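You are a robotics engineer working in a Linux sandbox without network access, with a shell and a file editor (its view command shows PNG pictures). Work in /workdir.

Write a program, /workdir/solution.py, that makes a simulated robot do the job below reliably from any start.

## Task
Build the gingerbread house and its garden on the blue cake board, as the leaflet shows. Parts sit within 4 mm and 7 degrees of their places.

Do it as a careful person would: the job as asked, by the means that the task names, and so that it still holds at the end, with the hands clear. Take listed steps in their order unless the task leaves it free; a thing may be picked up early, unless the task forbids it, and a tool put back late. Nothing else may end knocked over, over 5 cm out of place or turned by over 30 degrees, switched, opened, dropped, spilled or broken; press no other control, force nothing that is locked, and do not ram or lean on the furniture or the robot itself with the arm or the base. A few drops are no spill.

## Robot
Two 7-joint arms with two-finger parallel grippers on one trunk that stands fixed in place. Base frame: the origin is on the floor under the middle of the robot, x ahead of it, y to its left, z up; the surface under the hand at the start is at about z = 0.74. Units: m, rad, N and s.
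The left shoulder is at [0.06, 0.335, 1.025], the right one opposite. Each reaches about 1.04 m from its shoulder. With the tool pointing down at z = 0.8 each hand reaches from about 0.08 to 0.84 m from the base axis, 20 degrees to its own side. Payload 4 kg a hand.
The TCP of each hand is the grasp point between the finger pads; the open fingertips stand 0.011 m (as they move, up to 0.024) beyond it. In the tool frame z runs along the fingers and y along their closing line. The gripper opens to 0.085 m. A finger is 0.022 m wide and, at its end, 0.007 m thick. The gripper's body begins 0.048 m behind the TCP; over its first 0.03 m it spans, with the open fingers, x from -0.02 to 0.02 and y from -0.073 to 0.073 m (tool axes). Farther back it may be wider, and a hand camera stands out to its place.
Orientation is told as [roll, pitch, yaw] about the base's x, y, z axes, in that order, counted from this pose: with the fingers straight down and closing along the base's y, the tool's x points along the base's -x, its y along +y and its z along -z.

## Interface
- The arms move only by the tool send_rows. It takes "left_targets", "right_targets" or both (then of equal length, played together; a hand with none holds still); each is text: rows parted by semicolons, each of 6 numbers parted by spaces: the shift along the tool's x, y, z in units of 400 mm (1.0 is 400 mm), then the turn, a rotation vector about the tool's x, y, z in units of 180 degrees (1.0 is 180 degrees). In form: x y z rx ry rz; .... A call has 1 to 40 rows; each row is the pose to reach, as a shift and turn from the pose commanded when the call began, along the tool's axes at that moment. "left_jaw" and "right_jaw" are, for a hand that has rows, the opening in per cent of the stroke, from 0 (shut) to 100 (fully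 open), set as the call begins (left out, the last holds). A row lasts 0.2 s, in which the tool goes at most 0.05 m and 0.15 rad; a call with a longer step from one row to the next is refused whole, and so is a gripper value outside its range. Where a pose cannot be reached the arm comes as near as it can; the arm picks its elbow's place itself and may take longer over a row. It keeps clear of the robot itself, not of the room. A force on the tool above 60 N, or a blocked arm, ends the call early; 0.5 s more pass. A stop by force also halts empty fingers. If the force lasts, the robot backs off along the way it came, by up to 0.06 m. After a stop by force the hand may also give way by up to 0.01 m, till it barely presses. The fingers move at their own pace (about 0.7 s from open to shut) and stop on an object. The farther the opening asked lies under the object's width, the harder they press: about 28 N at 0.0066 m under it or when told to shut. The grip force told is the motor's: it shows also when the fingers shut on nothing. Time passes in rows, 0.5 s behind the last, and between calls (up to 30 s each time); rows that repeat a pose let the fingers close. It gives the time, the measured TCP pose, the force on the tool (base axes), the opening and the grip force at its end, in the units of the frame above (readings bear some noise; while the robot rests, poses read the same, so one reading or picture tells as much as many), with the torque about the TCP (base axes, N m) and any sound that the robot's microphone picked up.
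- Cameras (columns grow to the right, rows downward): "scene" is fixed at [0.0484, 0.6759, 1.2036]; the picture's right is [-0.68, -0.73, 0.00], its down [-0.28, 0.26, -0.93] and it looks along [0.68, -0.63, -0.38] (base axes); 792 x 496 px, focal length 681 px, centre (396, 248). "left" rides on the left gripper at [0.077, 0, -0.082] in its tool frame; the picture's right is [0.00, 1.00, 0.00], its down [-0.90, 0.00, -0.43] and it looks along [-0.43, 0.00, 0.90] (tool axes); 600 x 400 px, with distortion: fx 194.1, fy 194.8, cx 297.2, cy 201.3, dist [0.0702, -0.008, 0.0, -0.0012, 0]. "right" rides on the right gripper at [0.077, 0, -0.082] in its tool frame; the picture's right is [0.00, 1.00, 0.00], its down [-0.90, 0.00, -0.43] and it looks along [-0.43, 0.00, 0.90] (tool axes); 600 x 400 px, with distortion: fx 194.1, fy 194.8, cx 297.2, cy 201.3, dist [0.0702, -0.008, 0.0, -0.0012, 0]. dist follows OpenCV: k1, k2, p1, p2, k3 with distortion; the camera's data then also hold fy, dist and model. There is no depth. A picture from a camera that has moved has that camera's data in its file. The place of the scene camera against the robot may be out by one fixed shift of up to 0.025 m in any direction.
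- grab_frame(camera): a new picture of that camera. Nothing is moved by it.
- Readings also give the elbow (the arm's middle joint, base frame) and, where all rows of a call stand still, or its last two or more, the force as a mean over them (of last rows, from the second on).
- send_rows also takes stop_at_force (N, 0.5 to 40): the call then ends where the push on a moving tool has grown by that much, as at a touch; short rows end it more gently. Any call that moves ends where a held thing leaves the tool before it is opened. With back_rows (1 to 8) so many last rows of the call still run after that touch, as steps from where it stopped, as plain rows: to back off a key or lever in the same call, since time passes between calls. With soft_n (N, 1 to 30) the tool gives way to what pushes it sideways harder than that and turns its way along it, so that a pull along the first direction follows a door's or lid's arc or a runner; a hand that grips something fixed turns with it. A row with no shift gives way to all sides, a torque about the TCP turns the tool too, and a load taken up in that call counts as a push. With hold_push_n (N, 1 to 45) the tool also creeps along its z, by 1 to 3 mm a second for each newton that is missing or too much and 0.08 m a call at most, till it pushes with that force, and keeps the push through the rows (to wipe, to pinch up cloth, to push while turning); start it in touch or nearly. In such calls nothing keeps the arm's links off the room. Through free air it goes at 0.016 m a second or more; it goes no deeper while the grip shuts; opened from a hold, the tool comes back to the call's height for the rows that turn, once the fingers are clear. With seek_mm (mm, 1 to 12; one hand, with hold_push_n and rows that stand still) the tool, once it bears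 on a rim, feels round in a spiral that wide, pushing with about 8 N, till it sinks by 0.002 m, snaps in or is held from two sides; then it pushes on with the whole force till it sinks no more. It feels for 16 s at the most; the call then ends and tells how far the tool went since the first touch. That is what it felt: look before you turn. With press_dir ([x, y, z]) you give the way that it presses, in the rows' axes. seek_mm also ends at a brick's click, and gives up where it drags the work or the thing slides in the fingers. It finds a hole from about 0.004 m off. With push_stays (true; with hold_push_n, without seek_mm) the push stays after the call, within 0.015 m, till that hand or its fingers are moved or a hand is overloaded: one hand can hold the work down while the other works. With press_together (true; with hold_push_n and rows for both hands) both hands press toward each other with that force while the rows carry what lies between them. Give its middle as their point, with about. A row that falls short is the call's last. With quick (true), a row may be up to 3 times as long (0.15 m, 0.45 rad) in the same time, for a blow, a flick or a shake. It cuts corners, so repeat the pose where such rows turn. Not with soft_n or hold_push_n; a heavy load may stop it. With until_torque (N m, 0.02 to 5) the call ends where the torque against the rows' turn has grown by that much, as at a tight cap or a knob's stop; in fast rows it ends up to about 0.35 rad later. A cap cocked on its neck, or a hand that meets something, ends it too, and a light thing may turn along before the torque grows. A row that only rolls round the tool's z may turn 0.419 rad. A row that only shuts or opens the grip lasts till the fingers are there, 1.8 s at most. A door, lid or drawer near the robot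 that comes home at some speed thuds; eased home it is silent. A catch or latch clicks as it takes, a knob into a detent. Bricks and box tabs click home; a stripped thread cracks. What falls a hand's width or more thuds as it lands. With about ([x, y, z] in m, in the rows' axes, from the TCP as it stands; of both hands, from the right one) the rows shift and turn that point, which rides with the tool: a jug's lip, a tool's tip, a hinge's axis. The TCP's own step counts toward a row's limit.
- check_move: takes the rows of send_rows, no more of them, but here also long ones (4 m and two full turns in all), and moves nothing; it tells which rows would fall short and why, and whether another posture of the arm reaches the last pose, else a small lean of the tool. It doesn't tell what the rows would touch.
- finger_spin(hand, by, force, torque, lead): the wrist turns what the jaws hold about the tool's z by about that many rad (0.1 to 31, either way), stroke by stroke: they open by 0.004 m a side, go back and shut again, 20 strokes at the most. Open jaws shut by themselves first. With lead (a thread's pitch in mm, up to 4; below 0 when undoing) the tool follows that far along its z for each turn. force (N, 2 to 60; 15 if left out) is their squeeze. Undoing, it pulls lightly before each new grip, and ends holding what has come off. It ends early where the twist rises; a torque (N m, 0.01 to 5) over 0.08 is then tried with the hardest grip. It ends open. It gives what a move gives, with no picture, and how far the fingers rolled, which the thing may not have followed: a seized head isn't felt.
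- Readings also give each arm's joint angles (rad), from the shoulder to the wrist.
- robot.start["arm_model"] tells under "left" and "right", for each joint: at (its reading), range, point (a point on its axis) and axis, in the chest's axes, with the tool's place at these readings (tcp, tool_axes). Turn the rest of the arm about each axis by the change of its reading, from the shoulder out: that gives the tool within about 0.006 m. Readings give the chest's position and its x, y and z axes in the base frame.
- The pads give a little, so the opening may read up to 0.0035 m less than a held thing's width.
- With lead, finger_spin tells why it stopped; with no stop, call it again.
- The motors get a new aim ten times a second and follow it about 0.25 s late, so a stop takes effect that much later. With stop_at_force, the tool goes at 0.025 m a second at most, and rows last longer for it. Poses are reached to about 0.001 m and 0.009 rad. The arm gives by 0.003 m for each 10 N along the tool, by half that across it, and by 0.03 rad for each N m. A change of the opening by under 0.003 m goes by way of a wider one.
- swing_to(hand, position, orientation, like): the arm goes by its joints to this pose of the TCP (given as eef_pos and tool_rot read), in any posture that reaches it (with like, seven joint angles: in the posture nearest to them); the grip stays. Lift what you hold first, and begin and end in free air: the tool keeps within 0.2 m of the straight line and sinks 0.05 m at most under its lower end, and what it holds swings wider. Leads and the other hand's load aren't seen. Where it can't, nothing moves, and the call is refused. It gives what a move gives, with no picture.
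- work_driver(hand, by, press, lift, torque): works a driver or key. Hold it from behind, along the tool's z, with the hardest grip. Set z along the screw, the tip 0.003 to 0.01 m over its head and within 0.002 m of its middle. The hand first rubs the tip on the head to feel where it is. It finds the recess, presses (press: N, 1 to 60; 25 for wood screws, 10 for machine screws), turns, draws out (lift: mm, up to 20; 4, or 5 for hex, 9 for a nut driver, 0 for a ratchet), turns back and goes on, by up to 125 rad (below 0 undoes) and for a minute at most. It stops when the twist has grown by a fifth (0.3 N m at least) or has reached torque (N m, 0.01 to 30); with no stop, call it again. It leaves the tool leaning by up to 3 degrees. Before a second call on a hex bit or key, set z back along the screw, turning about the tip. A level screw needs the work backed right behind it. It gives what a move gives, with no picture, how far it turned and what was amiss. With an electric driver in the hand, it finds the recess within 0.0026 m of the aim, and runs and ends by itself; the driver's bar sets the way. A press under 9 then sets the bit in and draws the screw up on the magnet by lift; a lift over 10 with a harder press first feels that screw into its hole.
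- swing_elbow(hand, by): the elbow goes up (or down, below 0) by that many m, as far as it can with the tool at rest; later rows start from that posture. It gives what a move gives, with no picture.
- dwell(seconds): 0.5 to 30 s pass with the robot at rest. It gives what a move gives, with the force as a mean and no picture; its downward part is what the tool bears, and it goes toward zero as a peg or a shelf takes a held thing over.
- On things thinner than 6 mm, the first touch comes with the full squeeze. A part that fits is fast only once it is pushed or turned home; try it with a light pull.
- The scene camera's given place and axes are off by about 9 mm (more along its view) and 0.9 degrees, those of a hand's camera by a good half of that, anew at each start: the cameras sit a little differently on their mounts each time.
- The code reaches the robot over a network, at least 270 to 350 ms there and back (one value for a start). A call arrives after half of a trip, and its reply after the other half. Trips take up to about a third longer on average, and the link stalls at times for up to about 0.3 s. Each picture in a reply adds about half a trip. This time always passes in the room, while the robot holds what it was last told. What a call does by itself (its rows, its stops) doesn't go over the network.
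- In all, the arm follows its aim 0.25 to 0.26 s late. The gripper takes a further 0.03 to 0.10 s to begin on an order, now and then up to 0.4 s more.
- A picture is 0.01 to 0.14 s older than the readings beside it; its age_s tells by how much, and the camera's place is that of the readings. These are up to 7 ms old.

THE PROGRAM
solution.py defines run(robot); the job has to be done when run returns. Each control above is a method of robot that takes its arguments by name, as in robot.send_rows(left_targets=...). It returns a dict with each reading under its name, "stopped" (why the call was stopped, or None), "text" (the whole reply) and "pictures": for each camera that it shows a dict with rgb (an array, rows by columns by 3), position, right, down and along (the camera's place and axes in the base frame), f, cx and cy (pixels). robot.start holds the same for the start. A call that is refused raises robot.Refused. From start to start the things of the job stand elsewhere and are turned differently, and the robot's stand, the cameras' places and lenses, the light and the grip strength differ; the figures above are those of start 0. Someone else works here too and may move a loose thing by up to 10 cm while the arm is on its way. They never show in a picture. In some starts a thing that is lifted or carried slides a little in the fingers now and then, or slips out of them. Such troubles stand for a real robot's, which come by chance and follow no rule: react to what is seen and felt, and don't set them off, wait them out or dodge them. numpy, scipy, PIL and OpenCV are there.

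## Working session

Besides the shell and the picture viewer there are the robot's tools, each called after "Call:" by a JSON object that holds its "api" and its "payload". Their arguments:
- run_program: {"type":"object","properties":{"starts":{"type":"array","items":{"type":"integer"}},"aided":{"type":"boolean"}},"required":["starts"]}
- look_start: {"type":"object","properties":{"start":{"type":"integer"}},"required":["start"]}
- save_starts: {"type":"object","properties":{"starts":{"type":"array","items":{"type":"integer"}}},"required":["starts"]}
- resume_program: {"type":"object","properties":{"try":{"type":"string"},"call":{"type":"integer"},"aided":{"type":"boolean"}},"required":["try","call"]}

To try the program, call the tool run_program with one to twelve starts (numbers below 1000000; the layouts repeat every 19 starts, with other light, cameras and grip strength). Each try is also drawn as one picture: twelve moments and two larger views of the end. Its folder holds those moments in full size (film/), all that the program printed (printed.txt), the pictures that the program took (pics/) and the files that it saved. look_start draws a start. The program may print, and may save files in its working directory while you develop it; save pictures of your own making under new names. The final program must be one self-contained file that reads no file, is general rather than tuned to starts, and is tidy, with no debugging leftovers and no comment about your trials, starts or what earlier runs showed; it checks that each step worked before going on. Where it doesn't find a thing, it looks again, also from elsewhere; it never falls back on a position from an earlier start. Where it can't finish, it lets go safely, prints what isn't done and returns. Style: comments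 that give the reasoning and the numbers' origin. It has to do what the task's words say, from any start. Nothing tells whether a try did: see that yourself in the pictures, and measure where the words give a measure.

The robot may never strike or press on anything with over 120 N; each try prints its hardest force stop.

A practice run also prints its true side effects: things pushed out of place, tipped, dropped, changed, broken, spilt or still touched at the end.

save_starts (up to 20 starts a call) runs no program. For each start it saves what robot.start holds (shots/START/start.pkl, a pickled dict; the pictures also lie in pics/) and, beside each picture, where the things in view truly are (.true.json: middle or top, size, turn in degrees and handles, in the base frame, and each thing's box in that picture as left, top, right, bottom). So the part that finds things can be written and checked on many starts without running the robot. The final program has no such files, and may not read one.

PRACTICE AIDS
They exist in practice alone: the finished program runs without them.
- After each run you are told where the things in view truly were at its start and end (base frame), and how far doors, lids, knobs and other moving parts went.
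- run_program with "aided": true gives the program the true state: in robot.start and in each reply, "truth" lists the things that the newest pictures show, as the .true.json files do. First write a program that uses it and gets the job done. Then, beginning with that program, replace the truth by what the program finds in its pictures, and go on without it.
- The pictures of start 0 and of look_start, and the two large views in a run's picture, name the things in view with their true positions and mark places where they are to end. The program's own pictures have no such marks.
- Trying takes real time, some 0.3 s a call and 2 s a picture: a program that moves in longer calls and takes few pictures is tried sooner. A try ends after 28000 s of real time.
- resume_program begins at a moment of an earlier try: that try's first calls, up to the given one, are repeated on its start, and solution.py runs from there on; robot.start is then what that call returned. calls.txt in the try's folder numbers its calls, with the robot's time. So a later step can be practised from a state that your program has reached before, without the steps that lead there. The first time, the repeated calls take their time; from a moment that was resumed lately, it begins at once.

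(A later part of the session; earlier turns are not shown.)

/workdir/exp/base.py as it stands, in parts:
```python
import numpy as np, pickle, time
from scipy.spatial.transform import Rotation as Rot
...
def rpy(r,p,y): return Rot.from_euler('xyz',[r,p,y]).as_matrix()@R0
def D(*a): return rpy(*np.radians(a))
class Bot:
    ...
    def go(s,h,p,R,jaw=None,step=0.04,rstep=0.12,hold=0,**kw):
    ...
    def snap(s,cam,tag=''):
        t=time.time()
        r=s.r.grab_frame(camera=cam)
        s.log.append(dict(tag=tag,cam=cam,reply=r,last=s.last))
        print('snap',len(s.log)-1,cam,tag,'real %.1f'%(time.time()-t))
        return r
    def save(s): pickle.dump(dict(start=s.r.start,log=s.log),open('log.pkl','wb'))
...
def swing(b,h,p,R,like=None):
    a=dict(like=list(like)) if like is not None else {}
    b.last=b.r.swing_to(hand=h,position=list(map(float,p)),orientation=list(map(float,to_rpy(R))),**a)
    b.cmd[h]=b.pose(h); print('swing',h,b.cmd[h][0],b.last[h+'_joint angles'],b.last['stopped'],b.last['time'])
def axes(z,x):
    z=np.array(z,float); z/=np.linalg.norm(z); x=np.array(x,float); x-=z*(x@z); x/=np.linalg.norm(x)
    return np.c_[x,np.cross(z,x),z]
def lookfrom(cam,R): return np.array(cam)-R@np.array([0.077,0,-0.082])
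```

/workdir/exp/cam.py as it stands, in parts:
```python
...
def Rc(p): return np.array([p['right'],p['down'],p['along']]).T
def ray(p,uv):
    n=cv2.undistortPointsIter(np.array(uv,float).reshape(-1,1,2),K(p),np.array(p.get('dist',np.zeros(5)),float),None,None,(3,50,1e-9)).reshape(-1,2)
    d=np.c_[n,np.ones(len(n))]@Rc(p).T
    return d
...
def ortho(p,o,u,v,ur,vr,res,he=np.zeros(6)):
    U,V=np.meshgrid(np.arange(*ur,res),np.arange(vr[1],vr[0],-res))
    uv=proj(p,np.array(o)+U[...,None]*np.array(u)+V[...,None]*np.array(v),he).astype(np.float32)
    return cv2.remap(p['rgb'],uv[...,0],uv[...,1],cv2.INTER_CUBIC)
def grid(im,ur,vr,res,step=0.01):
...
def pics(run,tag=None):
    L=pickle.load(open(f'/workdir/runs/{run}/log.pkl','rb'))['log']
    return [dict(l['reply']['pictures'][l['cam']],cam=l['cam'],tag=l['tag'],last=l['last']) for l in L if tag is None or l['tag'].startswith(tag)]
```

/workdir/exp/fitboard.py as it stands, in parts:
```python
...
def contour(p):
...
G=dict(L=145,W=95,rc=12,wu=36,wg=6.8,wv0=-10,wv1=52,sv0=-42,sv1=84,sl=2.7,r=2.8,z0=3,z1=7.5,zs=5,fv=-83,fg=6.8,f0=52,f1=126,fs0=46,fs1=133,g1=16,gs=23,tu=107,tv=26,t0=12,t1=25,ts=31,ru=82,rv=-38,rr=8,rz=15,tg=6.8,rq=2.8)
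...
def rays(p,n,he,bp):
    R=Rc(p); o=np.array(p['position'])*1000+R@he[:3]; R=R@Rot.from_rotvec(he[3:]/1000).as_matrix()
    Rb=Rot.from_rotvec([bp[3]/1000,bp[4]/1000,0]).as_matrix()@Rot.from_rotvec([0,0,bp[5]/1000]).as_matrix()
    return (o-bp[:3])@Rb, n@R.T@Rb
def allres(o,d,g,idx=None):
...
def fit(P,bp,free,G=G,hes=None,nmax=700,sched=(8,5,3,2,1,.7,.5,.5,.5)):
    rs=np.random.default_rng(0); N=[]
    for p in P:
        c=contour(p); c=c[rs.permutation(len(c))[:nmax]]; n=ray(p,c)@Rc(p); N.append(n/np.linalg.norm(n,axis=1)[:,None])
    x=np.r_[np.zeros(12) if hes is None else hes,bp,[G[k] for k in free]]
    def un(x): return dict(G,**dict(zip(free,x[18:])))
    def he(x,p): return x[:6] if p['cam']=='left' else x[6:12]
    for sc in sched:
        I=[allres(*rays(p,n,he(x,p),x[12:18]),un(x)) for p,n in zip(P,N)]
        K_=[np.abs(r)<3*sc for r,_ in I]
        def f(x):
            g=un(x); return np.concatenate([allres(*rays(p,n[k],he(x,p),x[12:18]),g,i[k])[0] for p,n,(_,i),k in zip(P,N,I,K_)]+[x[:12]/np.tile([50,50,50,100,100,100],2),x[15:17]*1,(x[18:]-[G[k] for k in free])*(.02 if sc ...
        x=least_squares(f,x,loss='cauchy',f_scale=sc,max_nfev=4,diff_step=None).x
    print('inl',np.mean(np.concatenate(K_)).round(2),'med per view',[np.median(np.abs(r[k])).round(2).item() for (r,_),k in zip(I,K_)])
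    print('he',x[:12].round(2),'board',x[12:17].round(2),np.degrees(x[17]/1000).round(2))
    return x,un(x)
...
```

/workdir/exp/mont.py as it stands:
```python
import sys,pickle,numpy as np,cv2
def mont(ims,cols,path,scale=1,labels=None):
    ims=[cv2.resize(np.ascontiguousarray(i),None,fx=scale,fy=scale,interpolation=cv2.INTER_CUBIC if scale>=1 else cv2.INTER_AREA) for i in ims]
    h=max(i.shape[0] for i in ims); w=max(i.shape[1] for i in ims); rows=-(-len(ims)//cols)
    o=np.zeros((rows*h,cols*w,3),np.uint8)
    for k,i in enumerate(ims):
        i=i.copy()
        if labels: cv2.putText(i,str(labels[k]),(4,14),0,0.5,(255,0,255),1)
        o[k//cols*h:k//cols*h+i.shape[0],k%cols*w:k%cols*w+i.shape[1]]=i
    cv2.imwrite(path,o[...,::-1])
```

```bash
cd /workdir; cat > exp/fb2.py <<'EOF'
from fitboard import *
G.update(L=147.4,W=97.4,rc=14,wu=36,wg=7,wv0=-7,wv1=57,sv0=-39,sv1=88,sl=2.7,r=2.8,z0=2,z1=7,zs=6,fv=-80,fg=7,f0=52,f1=128,fs0=46,fs1=134,g1=17,gs=24,tu=108,tv=30,t0=12,t1=26,ts=32,ru=80,rv=-35,rr=7.6,rz=14,tg=7,rq=2.8)
P=pics('003_start4','board')+pics('004_start4','board')
x,_=pickle.load(open('tmp/b4.pkl','rb'))
x,g=fit(P,x[12:18],[],hes=x[:12],sched=(2,1.5,1))
x,g=fit(P,x[12:18],list(G),hes=x[:12],sched=(1,.7,.5,.5,.4,.3))
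print({k:round(float(v),2) for k,v in g.items()}); pickle.dump((x,g),open('tmp/b4b.pkl','wb'))
from mont import mont
ims=[]
for i in (2,21,24,19):
    p=P[i]; c=contour(p); n=ray(p,c)@Rc(p); n/=np.linalg.norm(n,axis=1)[:,None]
    r,_=allres(*rays(p,n,x[:6] if p['cam']=='left' else x[6:12],x[12:18]),g)
    im=cv2.resize(p['rgb'],None,fx=2,fy=2,interpolation=cv2.INTER_CUBIC)
    for (u,v),e in zip(c,r): im[int(v*2+1),int(u*2+1)]=(0,255,0) if abs(e)<.5 else (255,0,0) if e>0 else (255,255,0)
    ims.append(im[:520,150:1050])
mont(ims,2,'tmp/a.png')
EOF
cd exp; sed -i "s#'tmp/#'/workdir/tmp/#g" fb2.py fitboard.py; python3 fb2.py
```

```text
inl 0.98 med per view [0.22, 0.29, 0.51, 0.32, 0.3, 0.51, 0.18, 0.44, 0.74, 0.63, 0.53, 0.6, 0.57, 0.44, 0.45, 0.48, 0.32, 0.42, 0.41, 0.4, 1.07, 0.8, 0.65, 0.75, 0.99]
he [  1.74   2.57  -9.67  -2.33   9.17 -17.57  -1.25   3.     4.56 -10.36
   1.92  -5.06] board [549.03 -10.26 750.83   1.03  -1.31] -77.38
inl 0.85 med per view [0.24, 0.22, 0.27, 0.3, 0.25, 0.32, 0.26, 0.29, 0.33, 0.51, 0.25, 0.35, 0.36, 0.29, 0.31, 0.28, 0.27, 0.29, 0.26, 0.24, 0.39, 0.39, 0.41, 0.48, 0.35]
he [  1.75   2.54  -9.79  -2.28   9.15 -17.57  -1.42   3.02   4.18 -10.46
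   1.89  -5.07] board [548.99 -10.32 751.03   0.96  -1.25] -77.37
{'L': 147.58, 'W': 97.61, 'rc': 13.98, 'wu': 36.04, 'wg': 6.97, 'wv0': -6.82, 'wv1': 56.84, 'sv0': -38.56, 'sv1': 88.13, 'sl': 2.97, 'r': 2.89, 'z0': 2.26, 'z1': 5.29, 'zs': 5.56, 'fv': -80.15, 'fg': 6.99, 'f0': 52.09, 'f1': 127.97, 'fs0': 46.5, 'fs1': 133.67, 'g1': 16.76, 'gs': 23.5, 'tu': 108.05, 'tv': 29.95, 't0': 11.83, 't1': 26.23, 'ts': 31.62, 'ru': 80.07, 'rv': -34.92, 'rr': 7.6, 'rz': 14.12, 'tg': 6.85, 'rq': 2.43}
```

View /workdir/tmp/a.png

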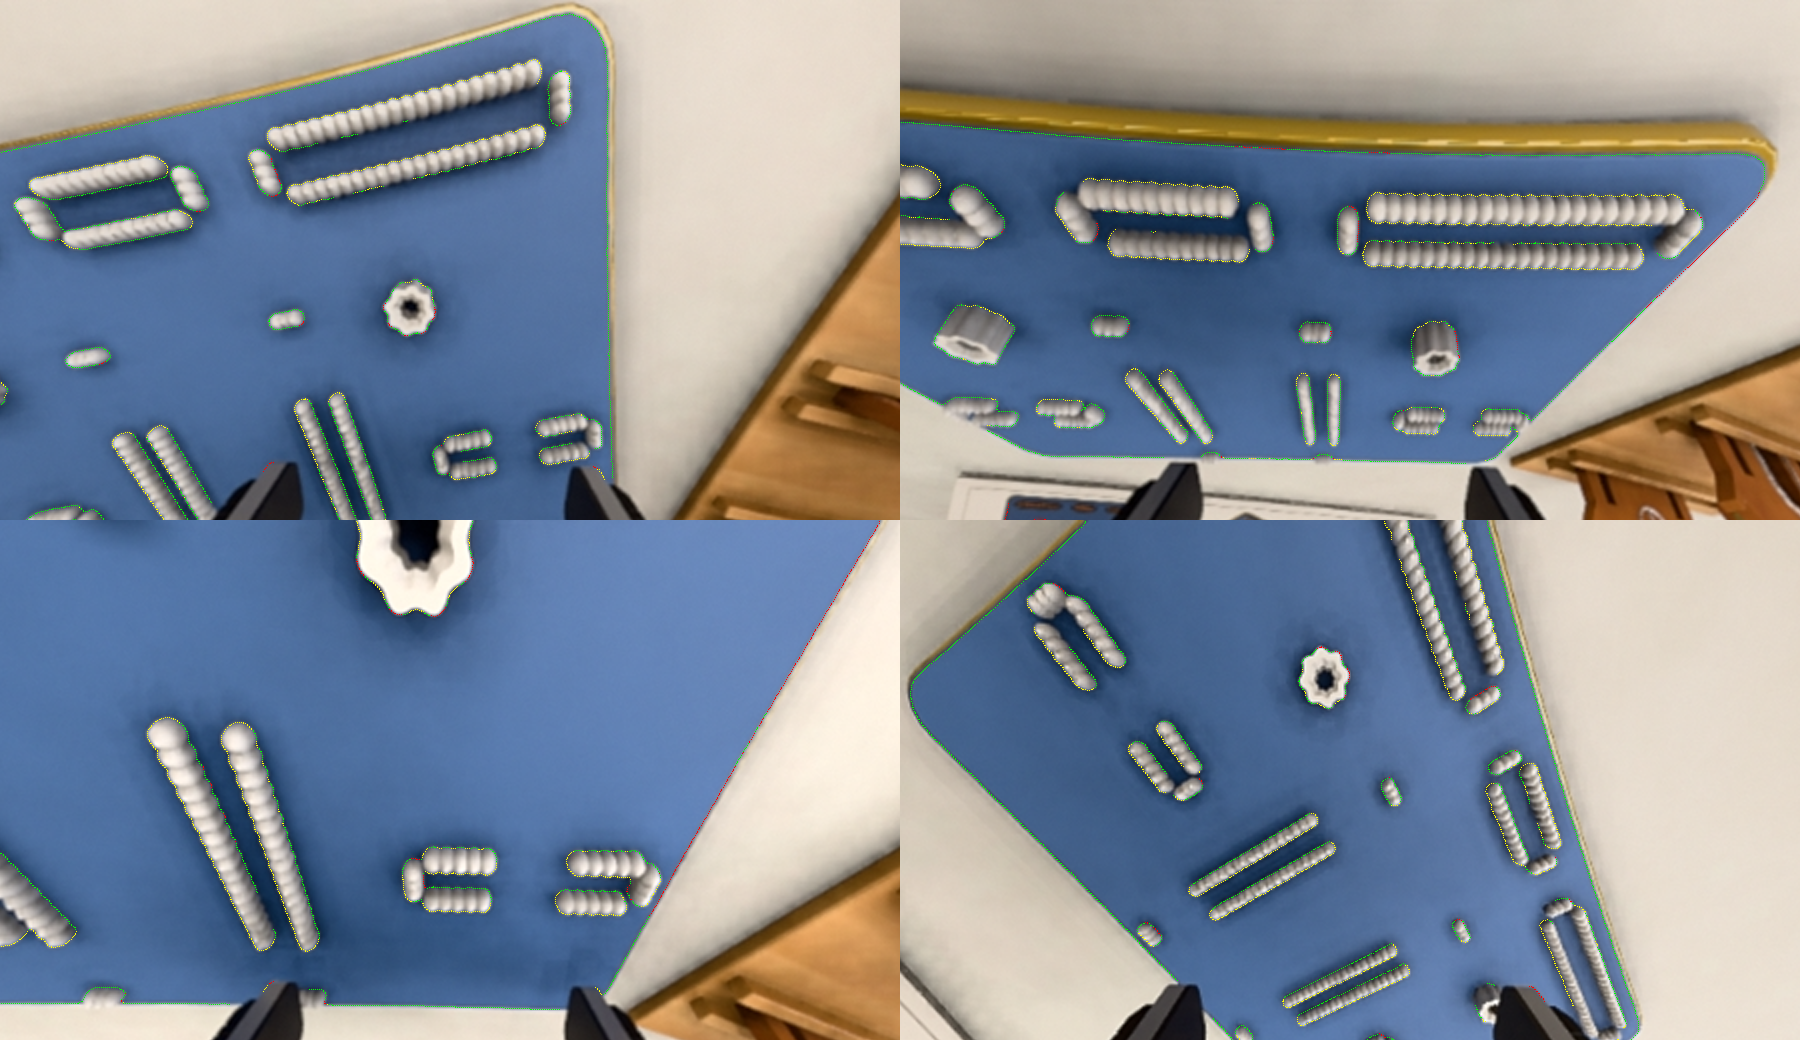

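```bash
cd /workdir/exp; python3 - <<'EOF'
s=open('fitboard.py').read()
s=s.replace("x=least_squares(f,x,loss='cauchy',f_scale=sc,max_nfev=4,diff_step=None).x","""r0=f(x); J=np.array([(f(x+.01*e)-r0)/.01 for e in np.eye(len(x))]).T; r=r0
        for _ in range(4):
            w=1/(1+(r/sc)**2); w[-(14+len(free)):]=1; dx=-np.linalg.solve(J.T@(J*w[:,None]),J.T@(w*r0)); r=r0+J@dx
        x=x+dx""")
s=s.replace("*(.02 if sc<2.5 else 1)","*.5").replace("x[15:17]*1,","x[15:17]*.1,")
open('fitboard.py','w').write(s)
s=open('fb2.py').read()
s=s.replace("sched=(1,.7,.5,.5,.4,.3)","sched=(1,1,.7,.5,.5,.4,.3,.3,.3)")
open('fb2.py','w').write(s)
EOF
python3 fb2.py; cat > fb3.py <<'EOF'
from fitboard import *
_,g=pickle.load(open('/workdir/tmp/b4b.pkl','rb'))
for run,bp in (('005_start1',[595,117,750,0,0,np.radians(79)*1000]),('005_start13',[572,89,750,0,0,np.radians(-1)*1000]),('005_start17',[730,102,750,0,0,np.radians(89)*1000])):
    fit(pics(run,'board'),bp,[],G=g,sched=(10,8,6,5,4,3,3,2,2,1,1,.7,.5,.4,.3))
EOF
python3 fb3.py
```

```text
inl 0.98 med per view [0.23, 0.29, 0.51, 0.33, 0.3, 0.51, 0.17, 0.44, 0.74, 0.62, 0.54, 0.61, 0.57, 0.44, 0.44, 0.48, 0.32, 0.42, 0.41, 0.4, 1.07, 0.8, 0.66, 0.75, 1.0]
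he [  1.73   2.62  -9.72  -2.24   9.19 -17.62  -1.26   2.99   4.52 -10.49
   1.92  -5.09] board [549.03 -10.26 750.85   1.17  -1.61] -77.37
inl 0.94 med per view [0.23, 0.1, 0.19, 0.11, 0.1, 0.1, 0.09, 0.14, 0.16, 0.18, 0.12, 0.13, 0.11, 0.12, 0.13, 0.12, 0.2, 0.14, 0.13, 0.25, 0.64, 0.21, 0.18, 0.19, 0.22]
he [  1.79   2.54  -9.73  -3.17   8.87 -17.52  -1.76   3.19   4.43 -10.56
   3.24  -4.09] board [ 5.4903e+02 -1.0220e+01  7.5168e+02 -7.0000e-01  5.0000e-01] -77.39
{'L': 147.12, 'W': 97.14, 'rc': 13.77, 'wu': 36.0, 'wg': 6.8, 'wv0': -5.03, 'wv1': 55.03, 'sv0': -38.36, 'sv1': 88.26, 'sl': 3.01, 'r': 2.61, 'z0': 1.67, 'z1': 3.85, 'zs': 3.94, 'fv': -80.02, 'fg': 6.8, 'f0': 53.95, 'f1': 126.11, 'fs0': 46.74, 'fs1': 133.33, 'g1': 16.04, 'gs': 23.32, 'tu': 108.02, 'tv': 29.95, 't0': 11.96, 't1': 26.19, 'ts': 31.29, 'ru': 79.98, 'rv': -34.88, 'rr': 7.73, 'rz': 13.2, 'tg': 6.8, 'rq': 2.62}
inl 0.96 med per view [0.17, 0.17, 0.22, 0.21, 0.2, 0.21, 0.25, 0.22]
he [-1.67  7.9   0.35 -0.9  -2.51 12.81  3.55 -1.16 -5.46 -4.91 -6.83 -3.16] board [595.26 117.2  752.46   1.55  -1.21] 79.09
inl 0.97 med per view [0.17, 0.13, 0.15, 0.19, 0.17, 0.16, 0.16, 0.19]
he [ -0.46   2.42 -10.51  -1.12  -1.09   3.96  -0.2   -1.58  -4.37  -2.67
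   4.19  -1.34] board [ 5.7186e+02  8.8850e+01  7.5197e+02 -1.6300e+00  8.0000e-02] -1.06
inl 0.96 med per view [0.25, 0.11, 0.11, 0.15, 0.15, 0.11, 0.21, 0.15]
he [ -0.22   3.96 -12.9    3.96  -2.99  -7.71  -2.26   1.74  -1.28  -1.91
   0.6    7.28] board [ 7.2986e+02  1.0132e+02  7.5187e+02  6.1000e-01 -8.0000e-02] 89.04
```

```bash
cd /workdir/exp
cat > o1.py <<'EOF'
from cam import *
from mont import mont
from base import rpy
x,g=pickle.load(open('/workdir/tmp/b4b.pkl','rb'))
P=pics('004_start4','show 0')
ims=[]
for p,h in zip(P,(98,98,56,64,94)):
    t=np.array(p['last']['left_eef_pos']); R=rpy(*p['last']['left_tool_rot'])
    o=t-R[:,1]*.0035+R[:,2]*(h/1000-.01)
    ur=(-.07,.07); vr=(-.01,.10)
    ims.append(grid(ortho(p,o,-R[:,0],-R[:,2],ur,vr,.00016,x[6:12]/1000),ur,vr,.00016))
mont([ims[0],ims[1],ims[2],np.hstack([ims[3][:,220:660],ims[4][:,220:660]])],2,'/workdir/tmp/a.png')
EOF
python3 o1.py
```

```text
(no output)
```

View /workdir/tmp/a.png

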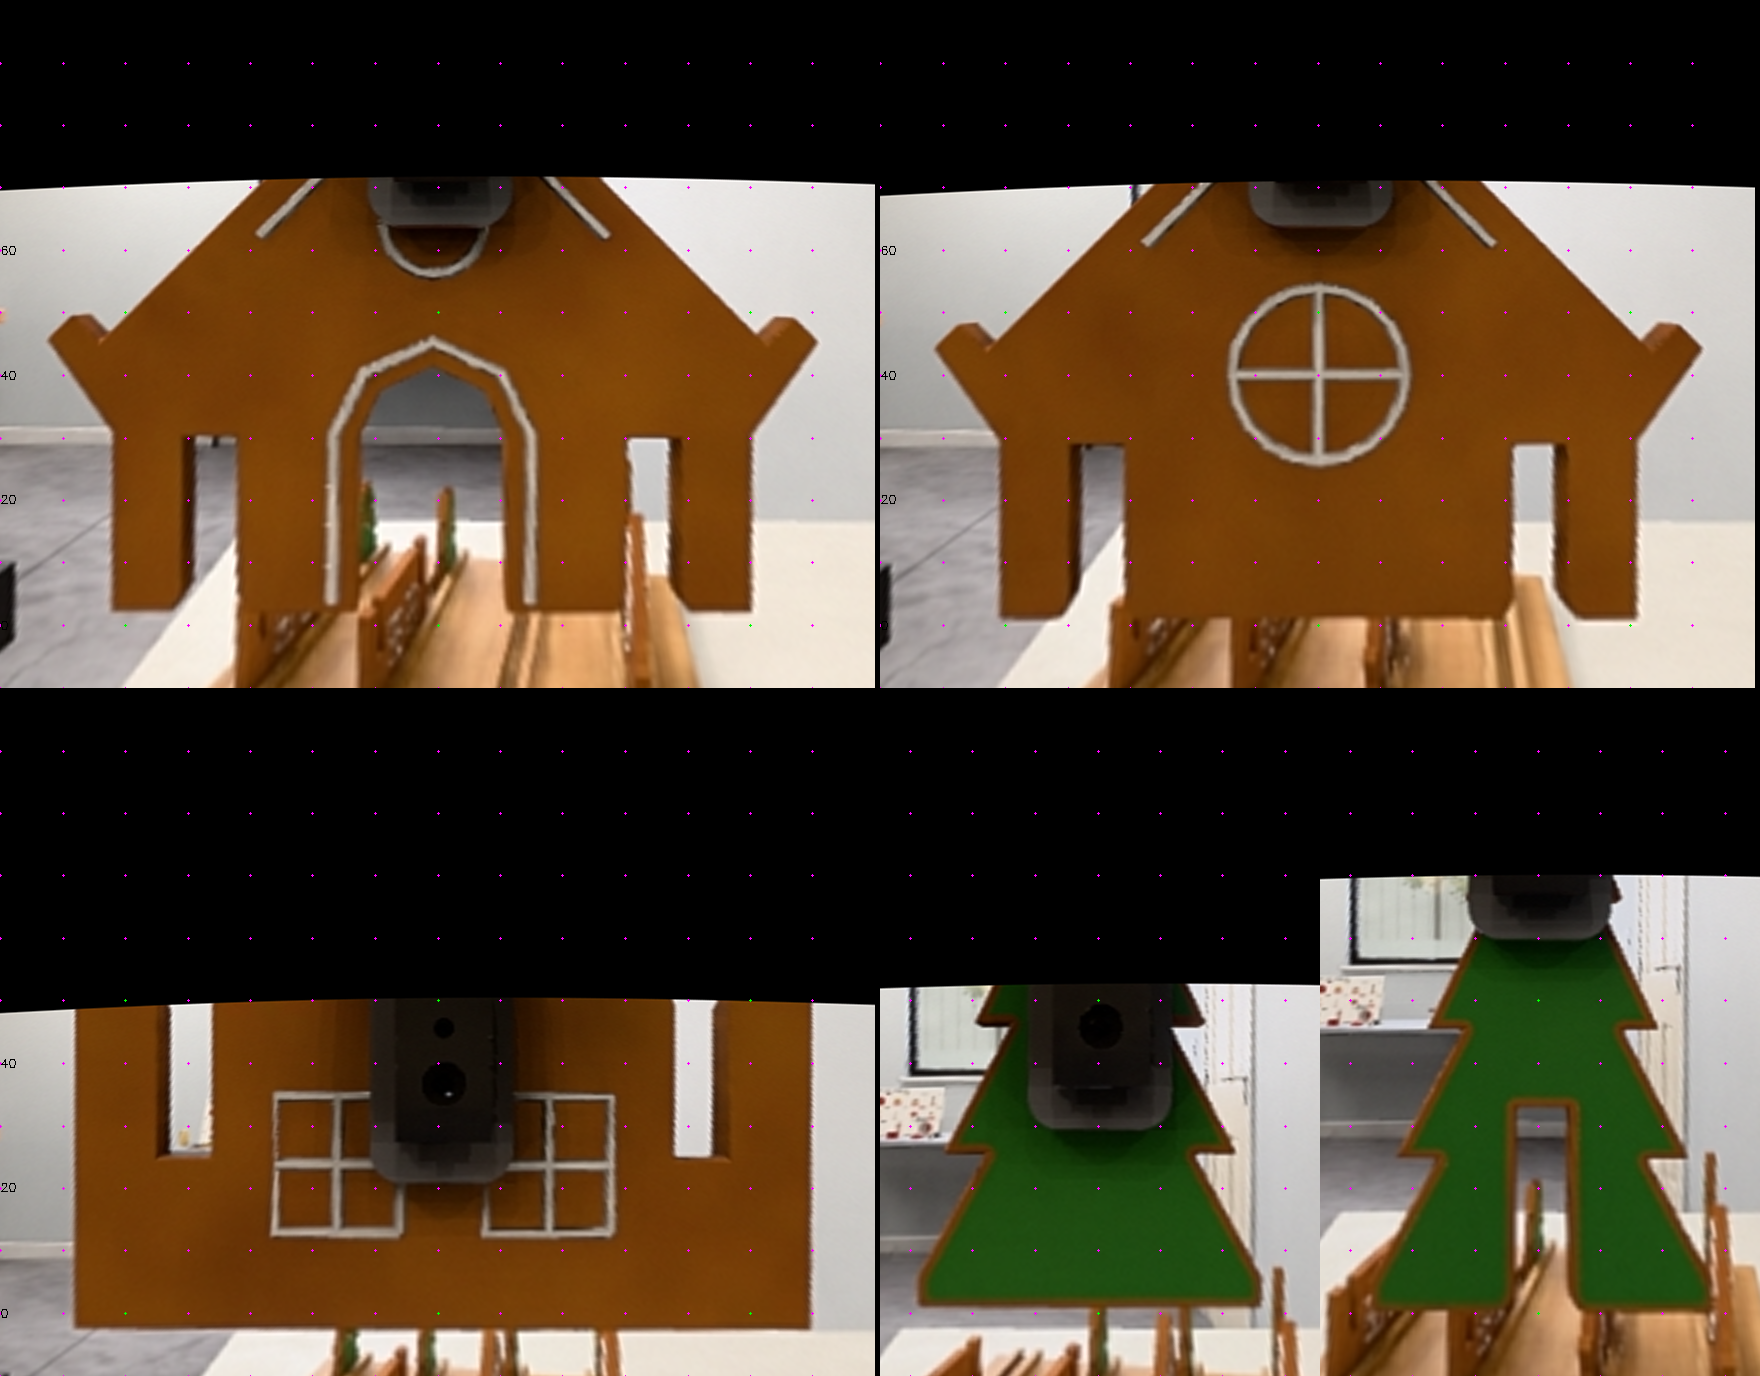

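```bash
cd /workdir/exp; cat > fb4.py <<'EOF'
from fitboard import *
x,g=pickle.load(open('/workdir/tmp/b4b.pkl','rb'))
P=pics('003_start4','board')+pics('004_start4','board')+pics('004_start4','show')[:2]+pics('004_start4','tray')+pics('004_start4','leaf')[:2]
for p in P:
    c=contour(p)
    if len(c)<300: continue
    n=ray(p,c)@Rc(p); n/=np.linalg.norm(n,axis=1)[:,None]
    he=(x[:6] if p['cam']=='left' else x[6:12]).copy(); h=he.copy()
    for sc in (3,2,1,.5,.3,.3):
        r0,i=allres(*rays(p,n,h,x[12:18]),g)
        J=np.array([(allres(*rays(p,n,h+.01*e,x[12:18]),g,i)[0]-r0)/.01 for e in np.eye(6)]).T
        w=1/(1+(r0/sc)**2)*(abs(r0)<3*sc); h-=np.linalg.solve(J.T@(J*w[:,None])+1e-3*np.eye(6),J.T@(w*r0))
    print(p['cam'],p['tag'][:8],len(c),np.array(p['position']).round(2),(Rc(p)@(h-he)[:3]).round(1),(Rc(p)@(h-he)[3:]).round(1),np.median(abs(r0)).round(2))
for p in pics('004_start4','show')[:4]: print(p['last']['left_eef_pos'],p['last']['left_tool_rot'],p['last']['right_eef_pos'],p['position'],p['last']['left_width'])
EOF
python3 fb4.py
```

```text
left board 2139 [0.47 0.   1.08] [ 1.3 -0.6  0.8] [2.6 3.9 0.2] 0.21
left board 4202 [ 0.47 -0.01  0.91] [ 0.   0.1 -0.1] [-0.6 -0.2  0.3] 0.09
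left board 4347 [0.47 0.07 0.88] [-0.1  0.1 -0.2] [-0.6  0.6  0.3] 0.13
left board 4318 [ 0.47 -0.09  0.88] [-0.2  0.2 -0.2] [-1.1 -1.4  0.1] 0.09
left board 4469 [ 0.5  -0.07  0.91] [0.  0.1 0.2] [-0.2  0.1 -0.3] 0.09
left board 4124 [0.5  0.02 0.88] [0.2 0.3 0.2] [-1.   0.9 -0.6] 0.1
left board 3051 [ 0.5  -0.15  0.88] [0.  0.2 0.2] [-0.6  0.  -0.5] 0.08
left board 3421 [ 0.55 -0.09  0.91] [0.5 0.1 0.2] [-0.4  2.2 -0.1] 0.11
left board 3306 [ 0.55 -0.01  0.88] [-0.1 -0.1 -0.1] [-0.4  0.1  0.2] 0.12
left board 1893 [ 0.55 -0.17  0.88] [-0.1  0.1  0.2] [-2.   0.5  0.4] 0.09
left board 3603 [ 0.6  -0.07  0.91] [-0.5  0.1  0.1] [ 0.1 -2.1 -0.1] 0.09
left board 2889 [0.6  0.01 0.88] [-0.3  0.   0.4] [-0. -2.  0.] 0.1
left board 2102 [ 0.6  -0.14  0.88] [-0.2  0.  -0. ] [-0.3 -1.3  1.2] 0.09
left board 3264 [ 0.63 -0.01  0.91] [ 0.3 -0.3 -0.2] [ 1.2  1.1 -0.8] 0.09
left board 3077 [0.63 0.07 0.88] [-0.2 -0.4  0.2] [ 2.3 -0.9 -0.8] 0.11
left board 2701 [ 0.62 -0.09  0.88] [-0.  -0.4  0.1] [ 0.8 -0.5 -0.6] 0.08
right board 4475 [ 0.47 -0.01  0.92] [-0.2  0.6  0. ] [-0.3 -0.2  0.1] 0.09
right board 3919 [ 0.53 -0.08  0.92] [0.6 0.4 0.2] [-1.7  3.  -0.5] 0.1
right board 3778 [ 0.53 -0.08  0.92] [0.7 0.3 0.2] [-1.6  3.2 -0.5] 0.09
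right board 3795 [ 0.53 -0.09  0.92] [0.8 0.5 0.6] [-1.5  3.3 -0.1] 0.1
right board 3184 [ 0.44 -0.01  0.83] [-1.2  0.4 -0.3] [-0.5  0.2  0. ] 0.15
left board 4270 [0.4  0.   0.84] [-0.   0.2 -0.3] [-0.8 -1.5 -1.3] 0.19
left board 3060 [ 0.41 -0.1   0.83] [-0.1 -0.3 -0.1] [-0.  -2.6  0.8] 0.18
left board 3732 [0.39 0.06 0.83] [ 0.1  0.  -0.4] [ 0.2 -2.5 -1. ] 0.24
left board 2639 [0.5  0.06 0.83] [-0.  -0.2 -0.2] [-0.2 -1.6  0.9] 0.18
right show 0 g 1366 [ 0.5  -0.12  0.97] [-0.1  0.  -0. ] [-2.  -1.3 -1.9] 0.11
right show 180 1316 [ 0.5  -0.12  0.97] [-0.1  0.1  0. ] [-2.2 -1.3 -1.8] 0.11
right tray 1279 [ 0.4  -0.33  0.94] [-0.8  2.8 -0.4] [-2.1 -2.5 -3.5] 0.09
right tray 590 [ 0.54 -0.33  0.93] [-1.4  2.2  2.2] [-8.1  1.1 -4.7] 0.05
right tray 918 [ 0.57 -0.35  0.92] [-0.6  1.3  1. ] [-2.4 -0.2 -0.7] 0.05
right tray 993 [ 0.56 -0.36  0.92] [-0.5  1.1  0.9] [-2.6 -1.1 -0.6] 0.06
right tray 2288 [ 0.34 -0.14  0.89] [0.7 0.4 0.6] [0.  3.8 1.9] 0.12
left leaf 661 [0.68 0.14 0.9 ] [0. 0. 0.] [0. 0. 0.] 22.93
left leaf 550 [0.66 0.01 0.9 ] [0. 0. 0.] [0. 0. 0.] 69.3
[0.4988, 0.001, 0.9979] [-0.004, 0.0, 0.0] [0.4992, -0.0514, 0.8792] [ 0.4992 -0.1194  0.9692] 0.0065
[0.4986, 0.0005, 0.9974] [0.0, 0.0, -3.138] [0.4992, -0.0513, 0.8792] [ 0.4992 -0.1194  0.9692] 0.0065
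[0.5003, -0.0004, 0.9984] [0.004, 0.003, 0.002] [0.4992, -0.0514, 0.8792] [ 0.4992 -0.1194  0.9692] 0.007
[0.4996, 0.0006, 0.9986] [0.0, -0.005, 3.138] [0.4992, -0.0513, 0.8792] [ 0.4992 -0.1194  0.9692] 0.007
```

```bash
cd /workdir; sed -i "s/^import numpy as np, pickle, time/import numpy as np, pickle, time\n_LOG=None\ndef print(*a):\n    global _LOG\n    _LOG=_LOG or open('log.txt','w')\n    _LOG.write(' '.join(map(str,a))+'\\\\n'); _LOG.flush()/" exp/base.py; cat > exp/e4.py <<'EOF'
def run(robot):
    try: run2(robot)
    finally: B.save()
def run2(robot):
    global B
    b=B=Bot(robot)
    T=robot.start['truth']
    c=np.array([t['centre'] for t in T if 'board' in t['name']][0]); s4=abs(c[0]-0.549)<.002
    for h,sg in (('left',1),('right',-1)):
        o='right' if h=='left' else 'left'
        b.go(o,[0.42,-sg*0.38,1.03],D(0,0,0))
        for R,d in ((D(0,0,sg*90),(0,0,.11)),(D(0,0,sg*180),(-0.03,0,.11)),(D(0,0,0),(0.02,0,.11)),(D(0,-35,0),(0,0,0.08))):
            b.go(h,c+d,R); b.snap(h,'board')
        b.go(h,[0.42,sg*0.38,1.03],D(0,0,0))
    if s4:
        for cam,R in (([0.33,0.33,0.90],D(0,-40,-13)),([0.40,0.41,0.91],D(0,-35,-13)),([0.47,0.28,0.92],D(0,-35,-13)),([0.5,0.42,0.92],D(0,-35,-13))):
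            b.go('left',lookfrom(cam,R),R); b.snap('left','rack')
        b.go('left',[0.42,0.38,1.03],D(0,0,0))
    Rl=axes([0,-0.985,-0.17],[0,-0.17,0.985])
    swing(b,'left',[0.5,0.15,0.93],Rl)
    b.go('left',[0.5,0.05,0.91],Rl)
    if s4: jobs=[('chimney',[0.394,-0.531,0.763+0.023],-74,0.008,45),('lolli',[0.379,-0.137,0.748],None,0,45)]
    else: jobs=[('gate',[0.478,-0.103,0.793],-88,-0.008,30),('fence',[0.548,-0.127,0.784],-88,-0.012,30),('roof',[0.678,-0.125,0.782],-88,-0.012,45)]
    for name,p,yaw,deep,jaw in jobs:
        p=np.array(p)-[0,0,deep]
        if name=='lolli': p=np.array([0.379,-0.137,0.766])+0.02*np.array([np.cos(np.radians(-27)),np.sin(np.radians(-27)),0])*-1; yaw=-27
        R=D(0,0,yaw)
        b.go('right',[p[0],p[1],0.95],R,jaw=jaw)
        b.go('right',p+[0,0,0.04],R,hold=1); r=b.snap('right','pre '+name); print(r['truth'])
        b.go('right',p,R,step=0.01,stop_at_force=6)
        b.go('right',*b.cmd['right'],jaw=0,hold=5); b.snap('right','grip '+name)
        b.go('right',p+[0,0,0.03],R,step=0.01)
        b.go('right',[p[0],p[1],0.95],R); b.snap('right','held '+name)
        for R2,q in ((D(0,0,0),(0.5,-0.02,0.99)),(D(0,0,-90),(0.5,-0.04,0.99)),(D(0,0,-180),(0.5,-0.02,0.99)),(D(40,0,0),(0.5,-0.04,0.98))):
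            b.go('right',q,R2,hold=1); b.snap('left','show '+name)
        b.go('right',[p[0],p[1],0.95],R)
        b.go('right',p+[0,0,0.02],R,hold=1)
        b.go('right',p-[0,0,0.004],R,step=0.005,stop_at_force=4)
        b.go('right',*b.cmd['right'],jaw=jaw,hold=3)
        b.go('right',[p[0],p[1],0.96],R)
    if s4:
        for yaw,jaws in ((-90,(100,60,30,0)),(0,(0,100))):
            for jaw in jaws:
                b.go('right',[0.5,-0.10,0.85],D(0,0,yaw),jaw=jaw,hold=4); b.snap('left','gripper %d %d'%(yaw,jaw))
EOF
cat exp/base.py exp/e4.py > solution.py
```

```text
(no output)
```

Call:
{"api": "run_program", "payload": {"starts": [4,13], "aided": true}}

```text
start 4: the program ran to its end; ended at 174 s after 87 calls; force stops 0; side effects: none; picture: runs/006_start4/film.png
truly, at the start (base frame, m): blue cake board middle [0.549, -0.011, 0.752], turned -77.0 degrees; gingerbread door gable middle [0.543, 0.272, 0.797], turned -103.0 degrees; gingerbread window gable middle [0.606, 0.257, 0.797], turned -103.0 degrees; gingerbread wall middle [0.416, 0.302, 0.776], turned -103.0 degrees; forked tree half middle [0.447, 0.434, 0.78], turned -103.0 degrees; pointed tree half middle [0.574, 0.404, 0.795], turned -103.0 degrees; gingerbread fence middle [0.48, -0.283, 0.766], turned -90.0 degrees; gingerbread roof panel middle [0.584, -0.263, 0.769], turned -179.0 degrees; lollipop middle [0.379, -0.137, 0.748], turned -117.0 degrees; gingerbread wall middle [0.48, 0.287, 0.776], turned -103.0 degrees; forked tree half middle [0.511, 0.419, 0.78], turned -103.0 degrees; pointed tree half middle [0.637, 0.389, 0.795], turned -103.0 degrees; gingerbread fence middle [0.48, -0.407, 0.766], turned -90.0 degrees; gingerbread roof panel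 middle [0.675, -0.454, 0.763], turned 171.0 degrees; lollipop middle [0.511, -0.547, 0.748], turned 133.0 degrees; gingerbread gate middle [0.41, -0.257, 0.77], turned -90.0 degrees
truly, at the end (base frame, m): blue cake board middle [0.549, -0.011, 0.752], turned -77.0 degrees; gingerbread door gable middle [0.543, 0.272, 0.797], turned -103.0 degrees; gingerbread window gable middle [0.606, 0.257, 0.797], turned -103.0 degrees; gingerbread wall middle [0.416, 0.302, 0.776], turned -103.0 degrees; forked tree half middle [0.447, 0.434, 0.78], turned -103.0 degrees; pointed tree half middle [0.574, 0.404, 0.795], turned -103.0 degrees; gingerbread fence middle [0.48, -0.283, 0.766], turned -90.0 degrees; gingerbread roof panel middle [0.584, -0.263, 0.769], turned -179.0 degrees; lollipop middle [0.38, -0.137, 0.748], turned -117.0 degrees; gingerbread wall middle [0.48, 0.287, 0.776], turned -103.0 degrees; forked tree half middle [0.511, 0.419, 0.78], turned -103.0 degrees; pointed tree half middle [0.637, 0.389, 0.795], turned -103.0 degrees; gingerbread fence middle [0.48, -0.407, 0.766], turned -90.0 degrees; gingerbread roof panel middle [0.675, -0.454, 0.763], turned 171.0 degrees; lollipop middle [0.511, -0.547, 0.748], turned 133.0 degrees; gingerbread gate middle [0.41, -0.257, 0.77], turned -90.0 degrees

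start 13: the program ran to its end; ended at 182 s after 88 calls; force stops 0; side effects: none; picture: runs/006_start13/film.png
truly, at the start (base frame, m): blue cake board middle [0.572, 0.089, 0.752], turned -1.0 degrees; gingerbread door gable middle [0.583, 0.325, 0.797], turned -92.0 degrees; gingerbread window gable middle [0.648, 0.322, 0.797], turned -92.0 degrees; gingerbread wall middle [0.453, 0.33, 0.776], turned -92.0 degrees; forked tree half middle [0.459, 0.465, 0.78], turned -92.0 degrees; pointed tree half middle [0.589, 0.459, 0.795], turned -92.0 degrees; gingerbread fence middle [0.548, -0.127, 0.766], turned -88.0 degrees; gingerbread roof panel middle [0.678, -0.125, 0.77], turned -88.0 degrees; lollipop middle [0.469, -0.342, 0.748], turned -37.0 degrees; gingerbread wall middle [0.518, 0.327, 0.776], turned -92.0 degrees; forked tree half middle [0.524, 0.462, 0.78], turned -92.0 degrees; pointed tree half middle [0.654, 0.457, 0.795], turned -92.0 degrees; gingerbread fence middle [0.552, -0.251, 0.766], turned -88.0 degrees; gingerbread roof panel middle [0.726, -0.263, 0.769], turned 82.0 degrees; lollipop middle [0.412, -0.332, 0.748], turned -170.0 degrees; gingerbread gate middle [0.478, -0.103, 0.77], turned -88.0 degrees
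truly, at the end (base frame, m): blue cake board middle [0.572, 0.089, 0.752], turned -1.0 degrees; gingerbread door gable middle [0.583, 0.325, 0.797], turned -92.0 degrees; gingerbread window gable middle [0.648, 0.322, 0.797], turned -92.0 degrees; gingerbread wall middle [0.453, 0.33, 0.776], turned -92.0 degrees; forked tree half middle [0.459, 0.465, 0.78], turned -92.0 degrees; pointed tree half middle [0.589, 0.459, 0.795], turned -92.0 degrees; gingerbread fence middle [0.548, -0.127, 0.766], turned -88.0 degrees; gingerbread roof panel middle [0.679, -0.126, 0.77], turned -88.0 degrees; lollipop middle [0.469, -0.342, 0.748], turned -37.0 degrees; gingerbread wall middle [0.518, 0.327, 0.776], turned -92.0 degrees; forked tree half middle [0.524, 0.462, 0.78], turned -92.0 degrees; pointed tree half middle [0.654, 0.457, 0.795], turned -92.0 degrees; gingerbread fence middle [0.552, -0.251, 0.766], turned -88.0 degrees; gingerbread roof panel middle [0.727, -0.263, 0.769], turned 82.0 degrees; lollipop middle [0.412, -0.332, 0.748], turned -170.0 degrees; gingerbread gate middle [0.479, -0.103, 0.77], turned -88.0 degrees
```

```bash
cd /workdir; grep -h -o "{'name': '[a-z ]*\(chimney\|rack\)[^}]*}" runs/006*/log.txt | sort | uniq; grep -h "stop stop" runs/006*/log.txt | cut -c1-80; python3 -c "
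import sys; sys.path.insert(0,'exp')
from mont import *
from cam import *
P=pics('006_start4','show')+pics('006_start13','show')
mont([p['rgb'][:230,130:470] for p in P],4,'tmp/a.png',1.35,[p['tag'] for p in P])
"
```

```text
go right [ 0.478 -0.103  0.797] err [ 0.1 -1.   4.1] 0.0066 stop stopped in row 
go right [ 0.548 -0.127  0.792] err [0.  0.2 3.5] 0.0042 stop stopped in row 5 (
go right [ 0.678 -0.125  0.79 ] err [0.6 0.1 3.2] 0.0058 stop stopped in row 5 (
go right [ 0.394 -0.531  0.95 ] err [0.8 0.7 1.7] 0.0051 stop stopped in row 4 (
go right [ 0.394 -0.531  0.774] err [ 1.   0.  36.9] 0.0025 stop stopped in row 
go right [ 0.3612 -0.1279  0.762 ] err [-0.8 -0.5  3.8] 0.0053 stop stopped in r
```

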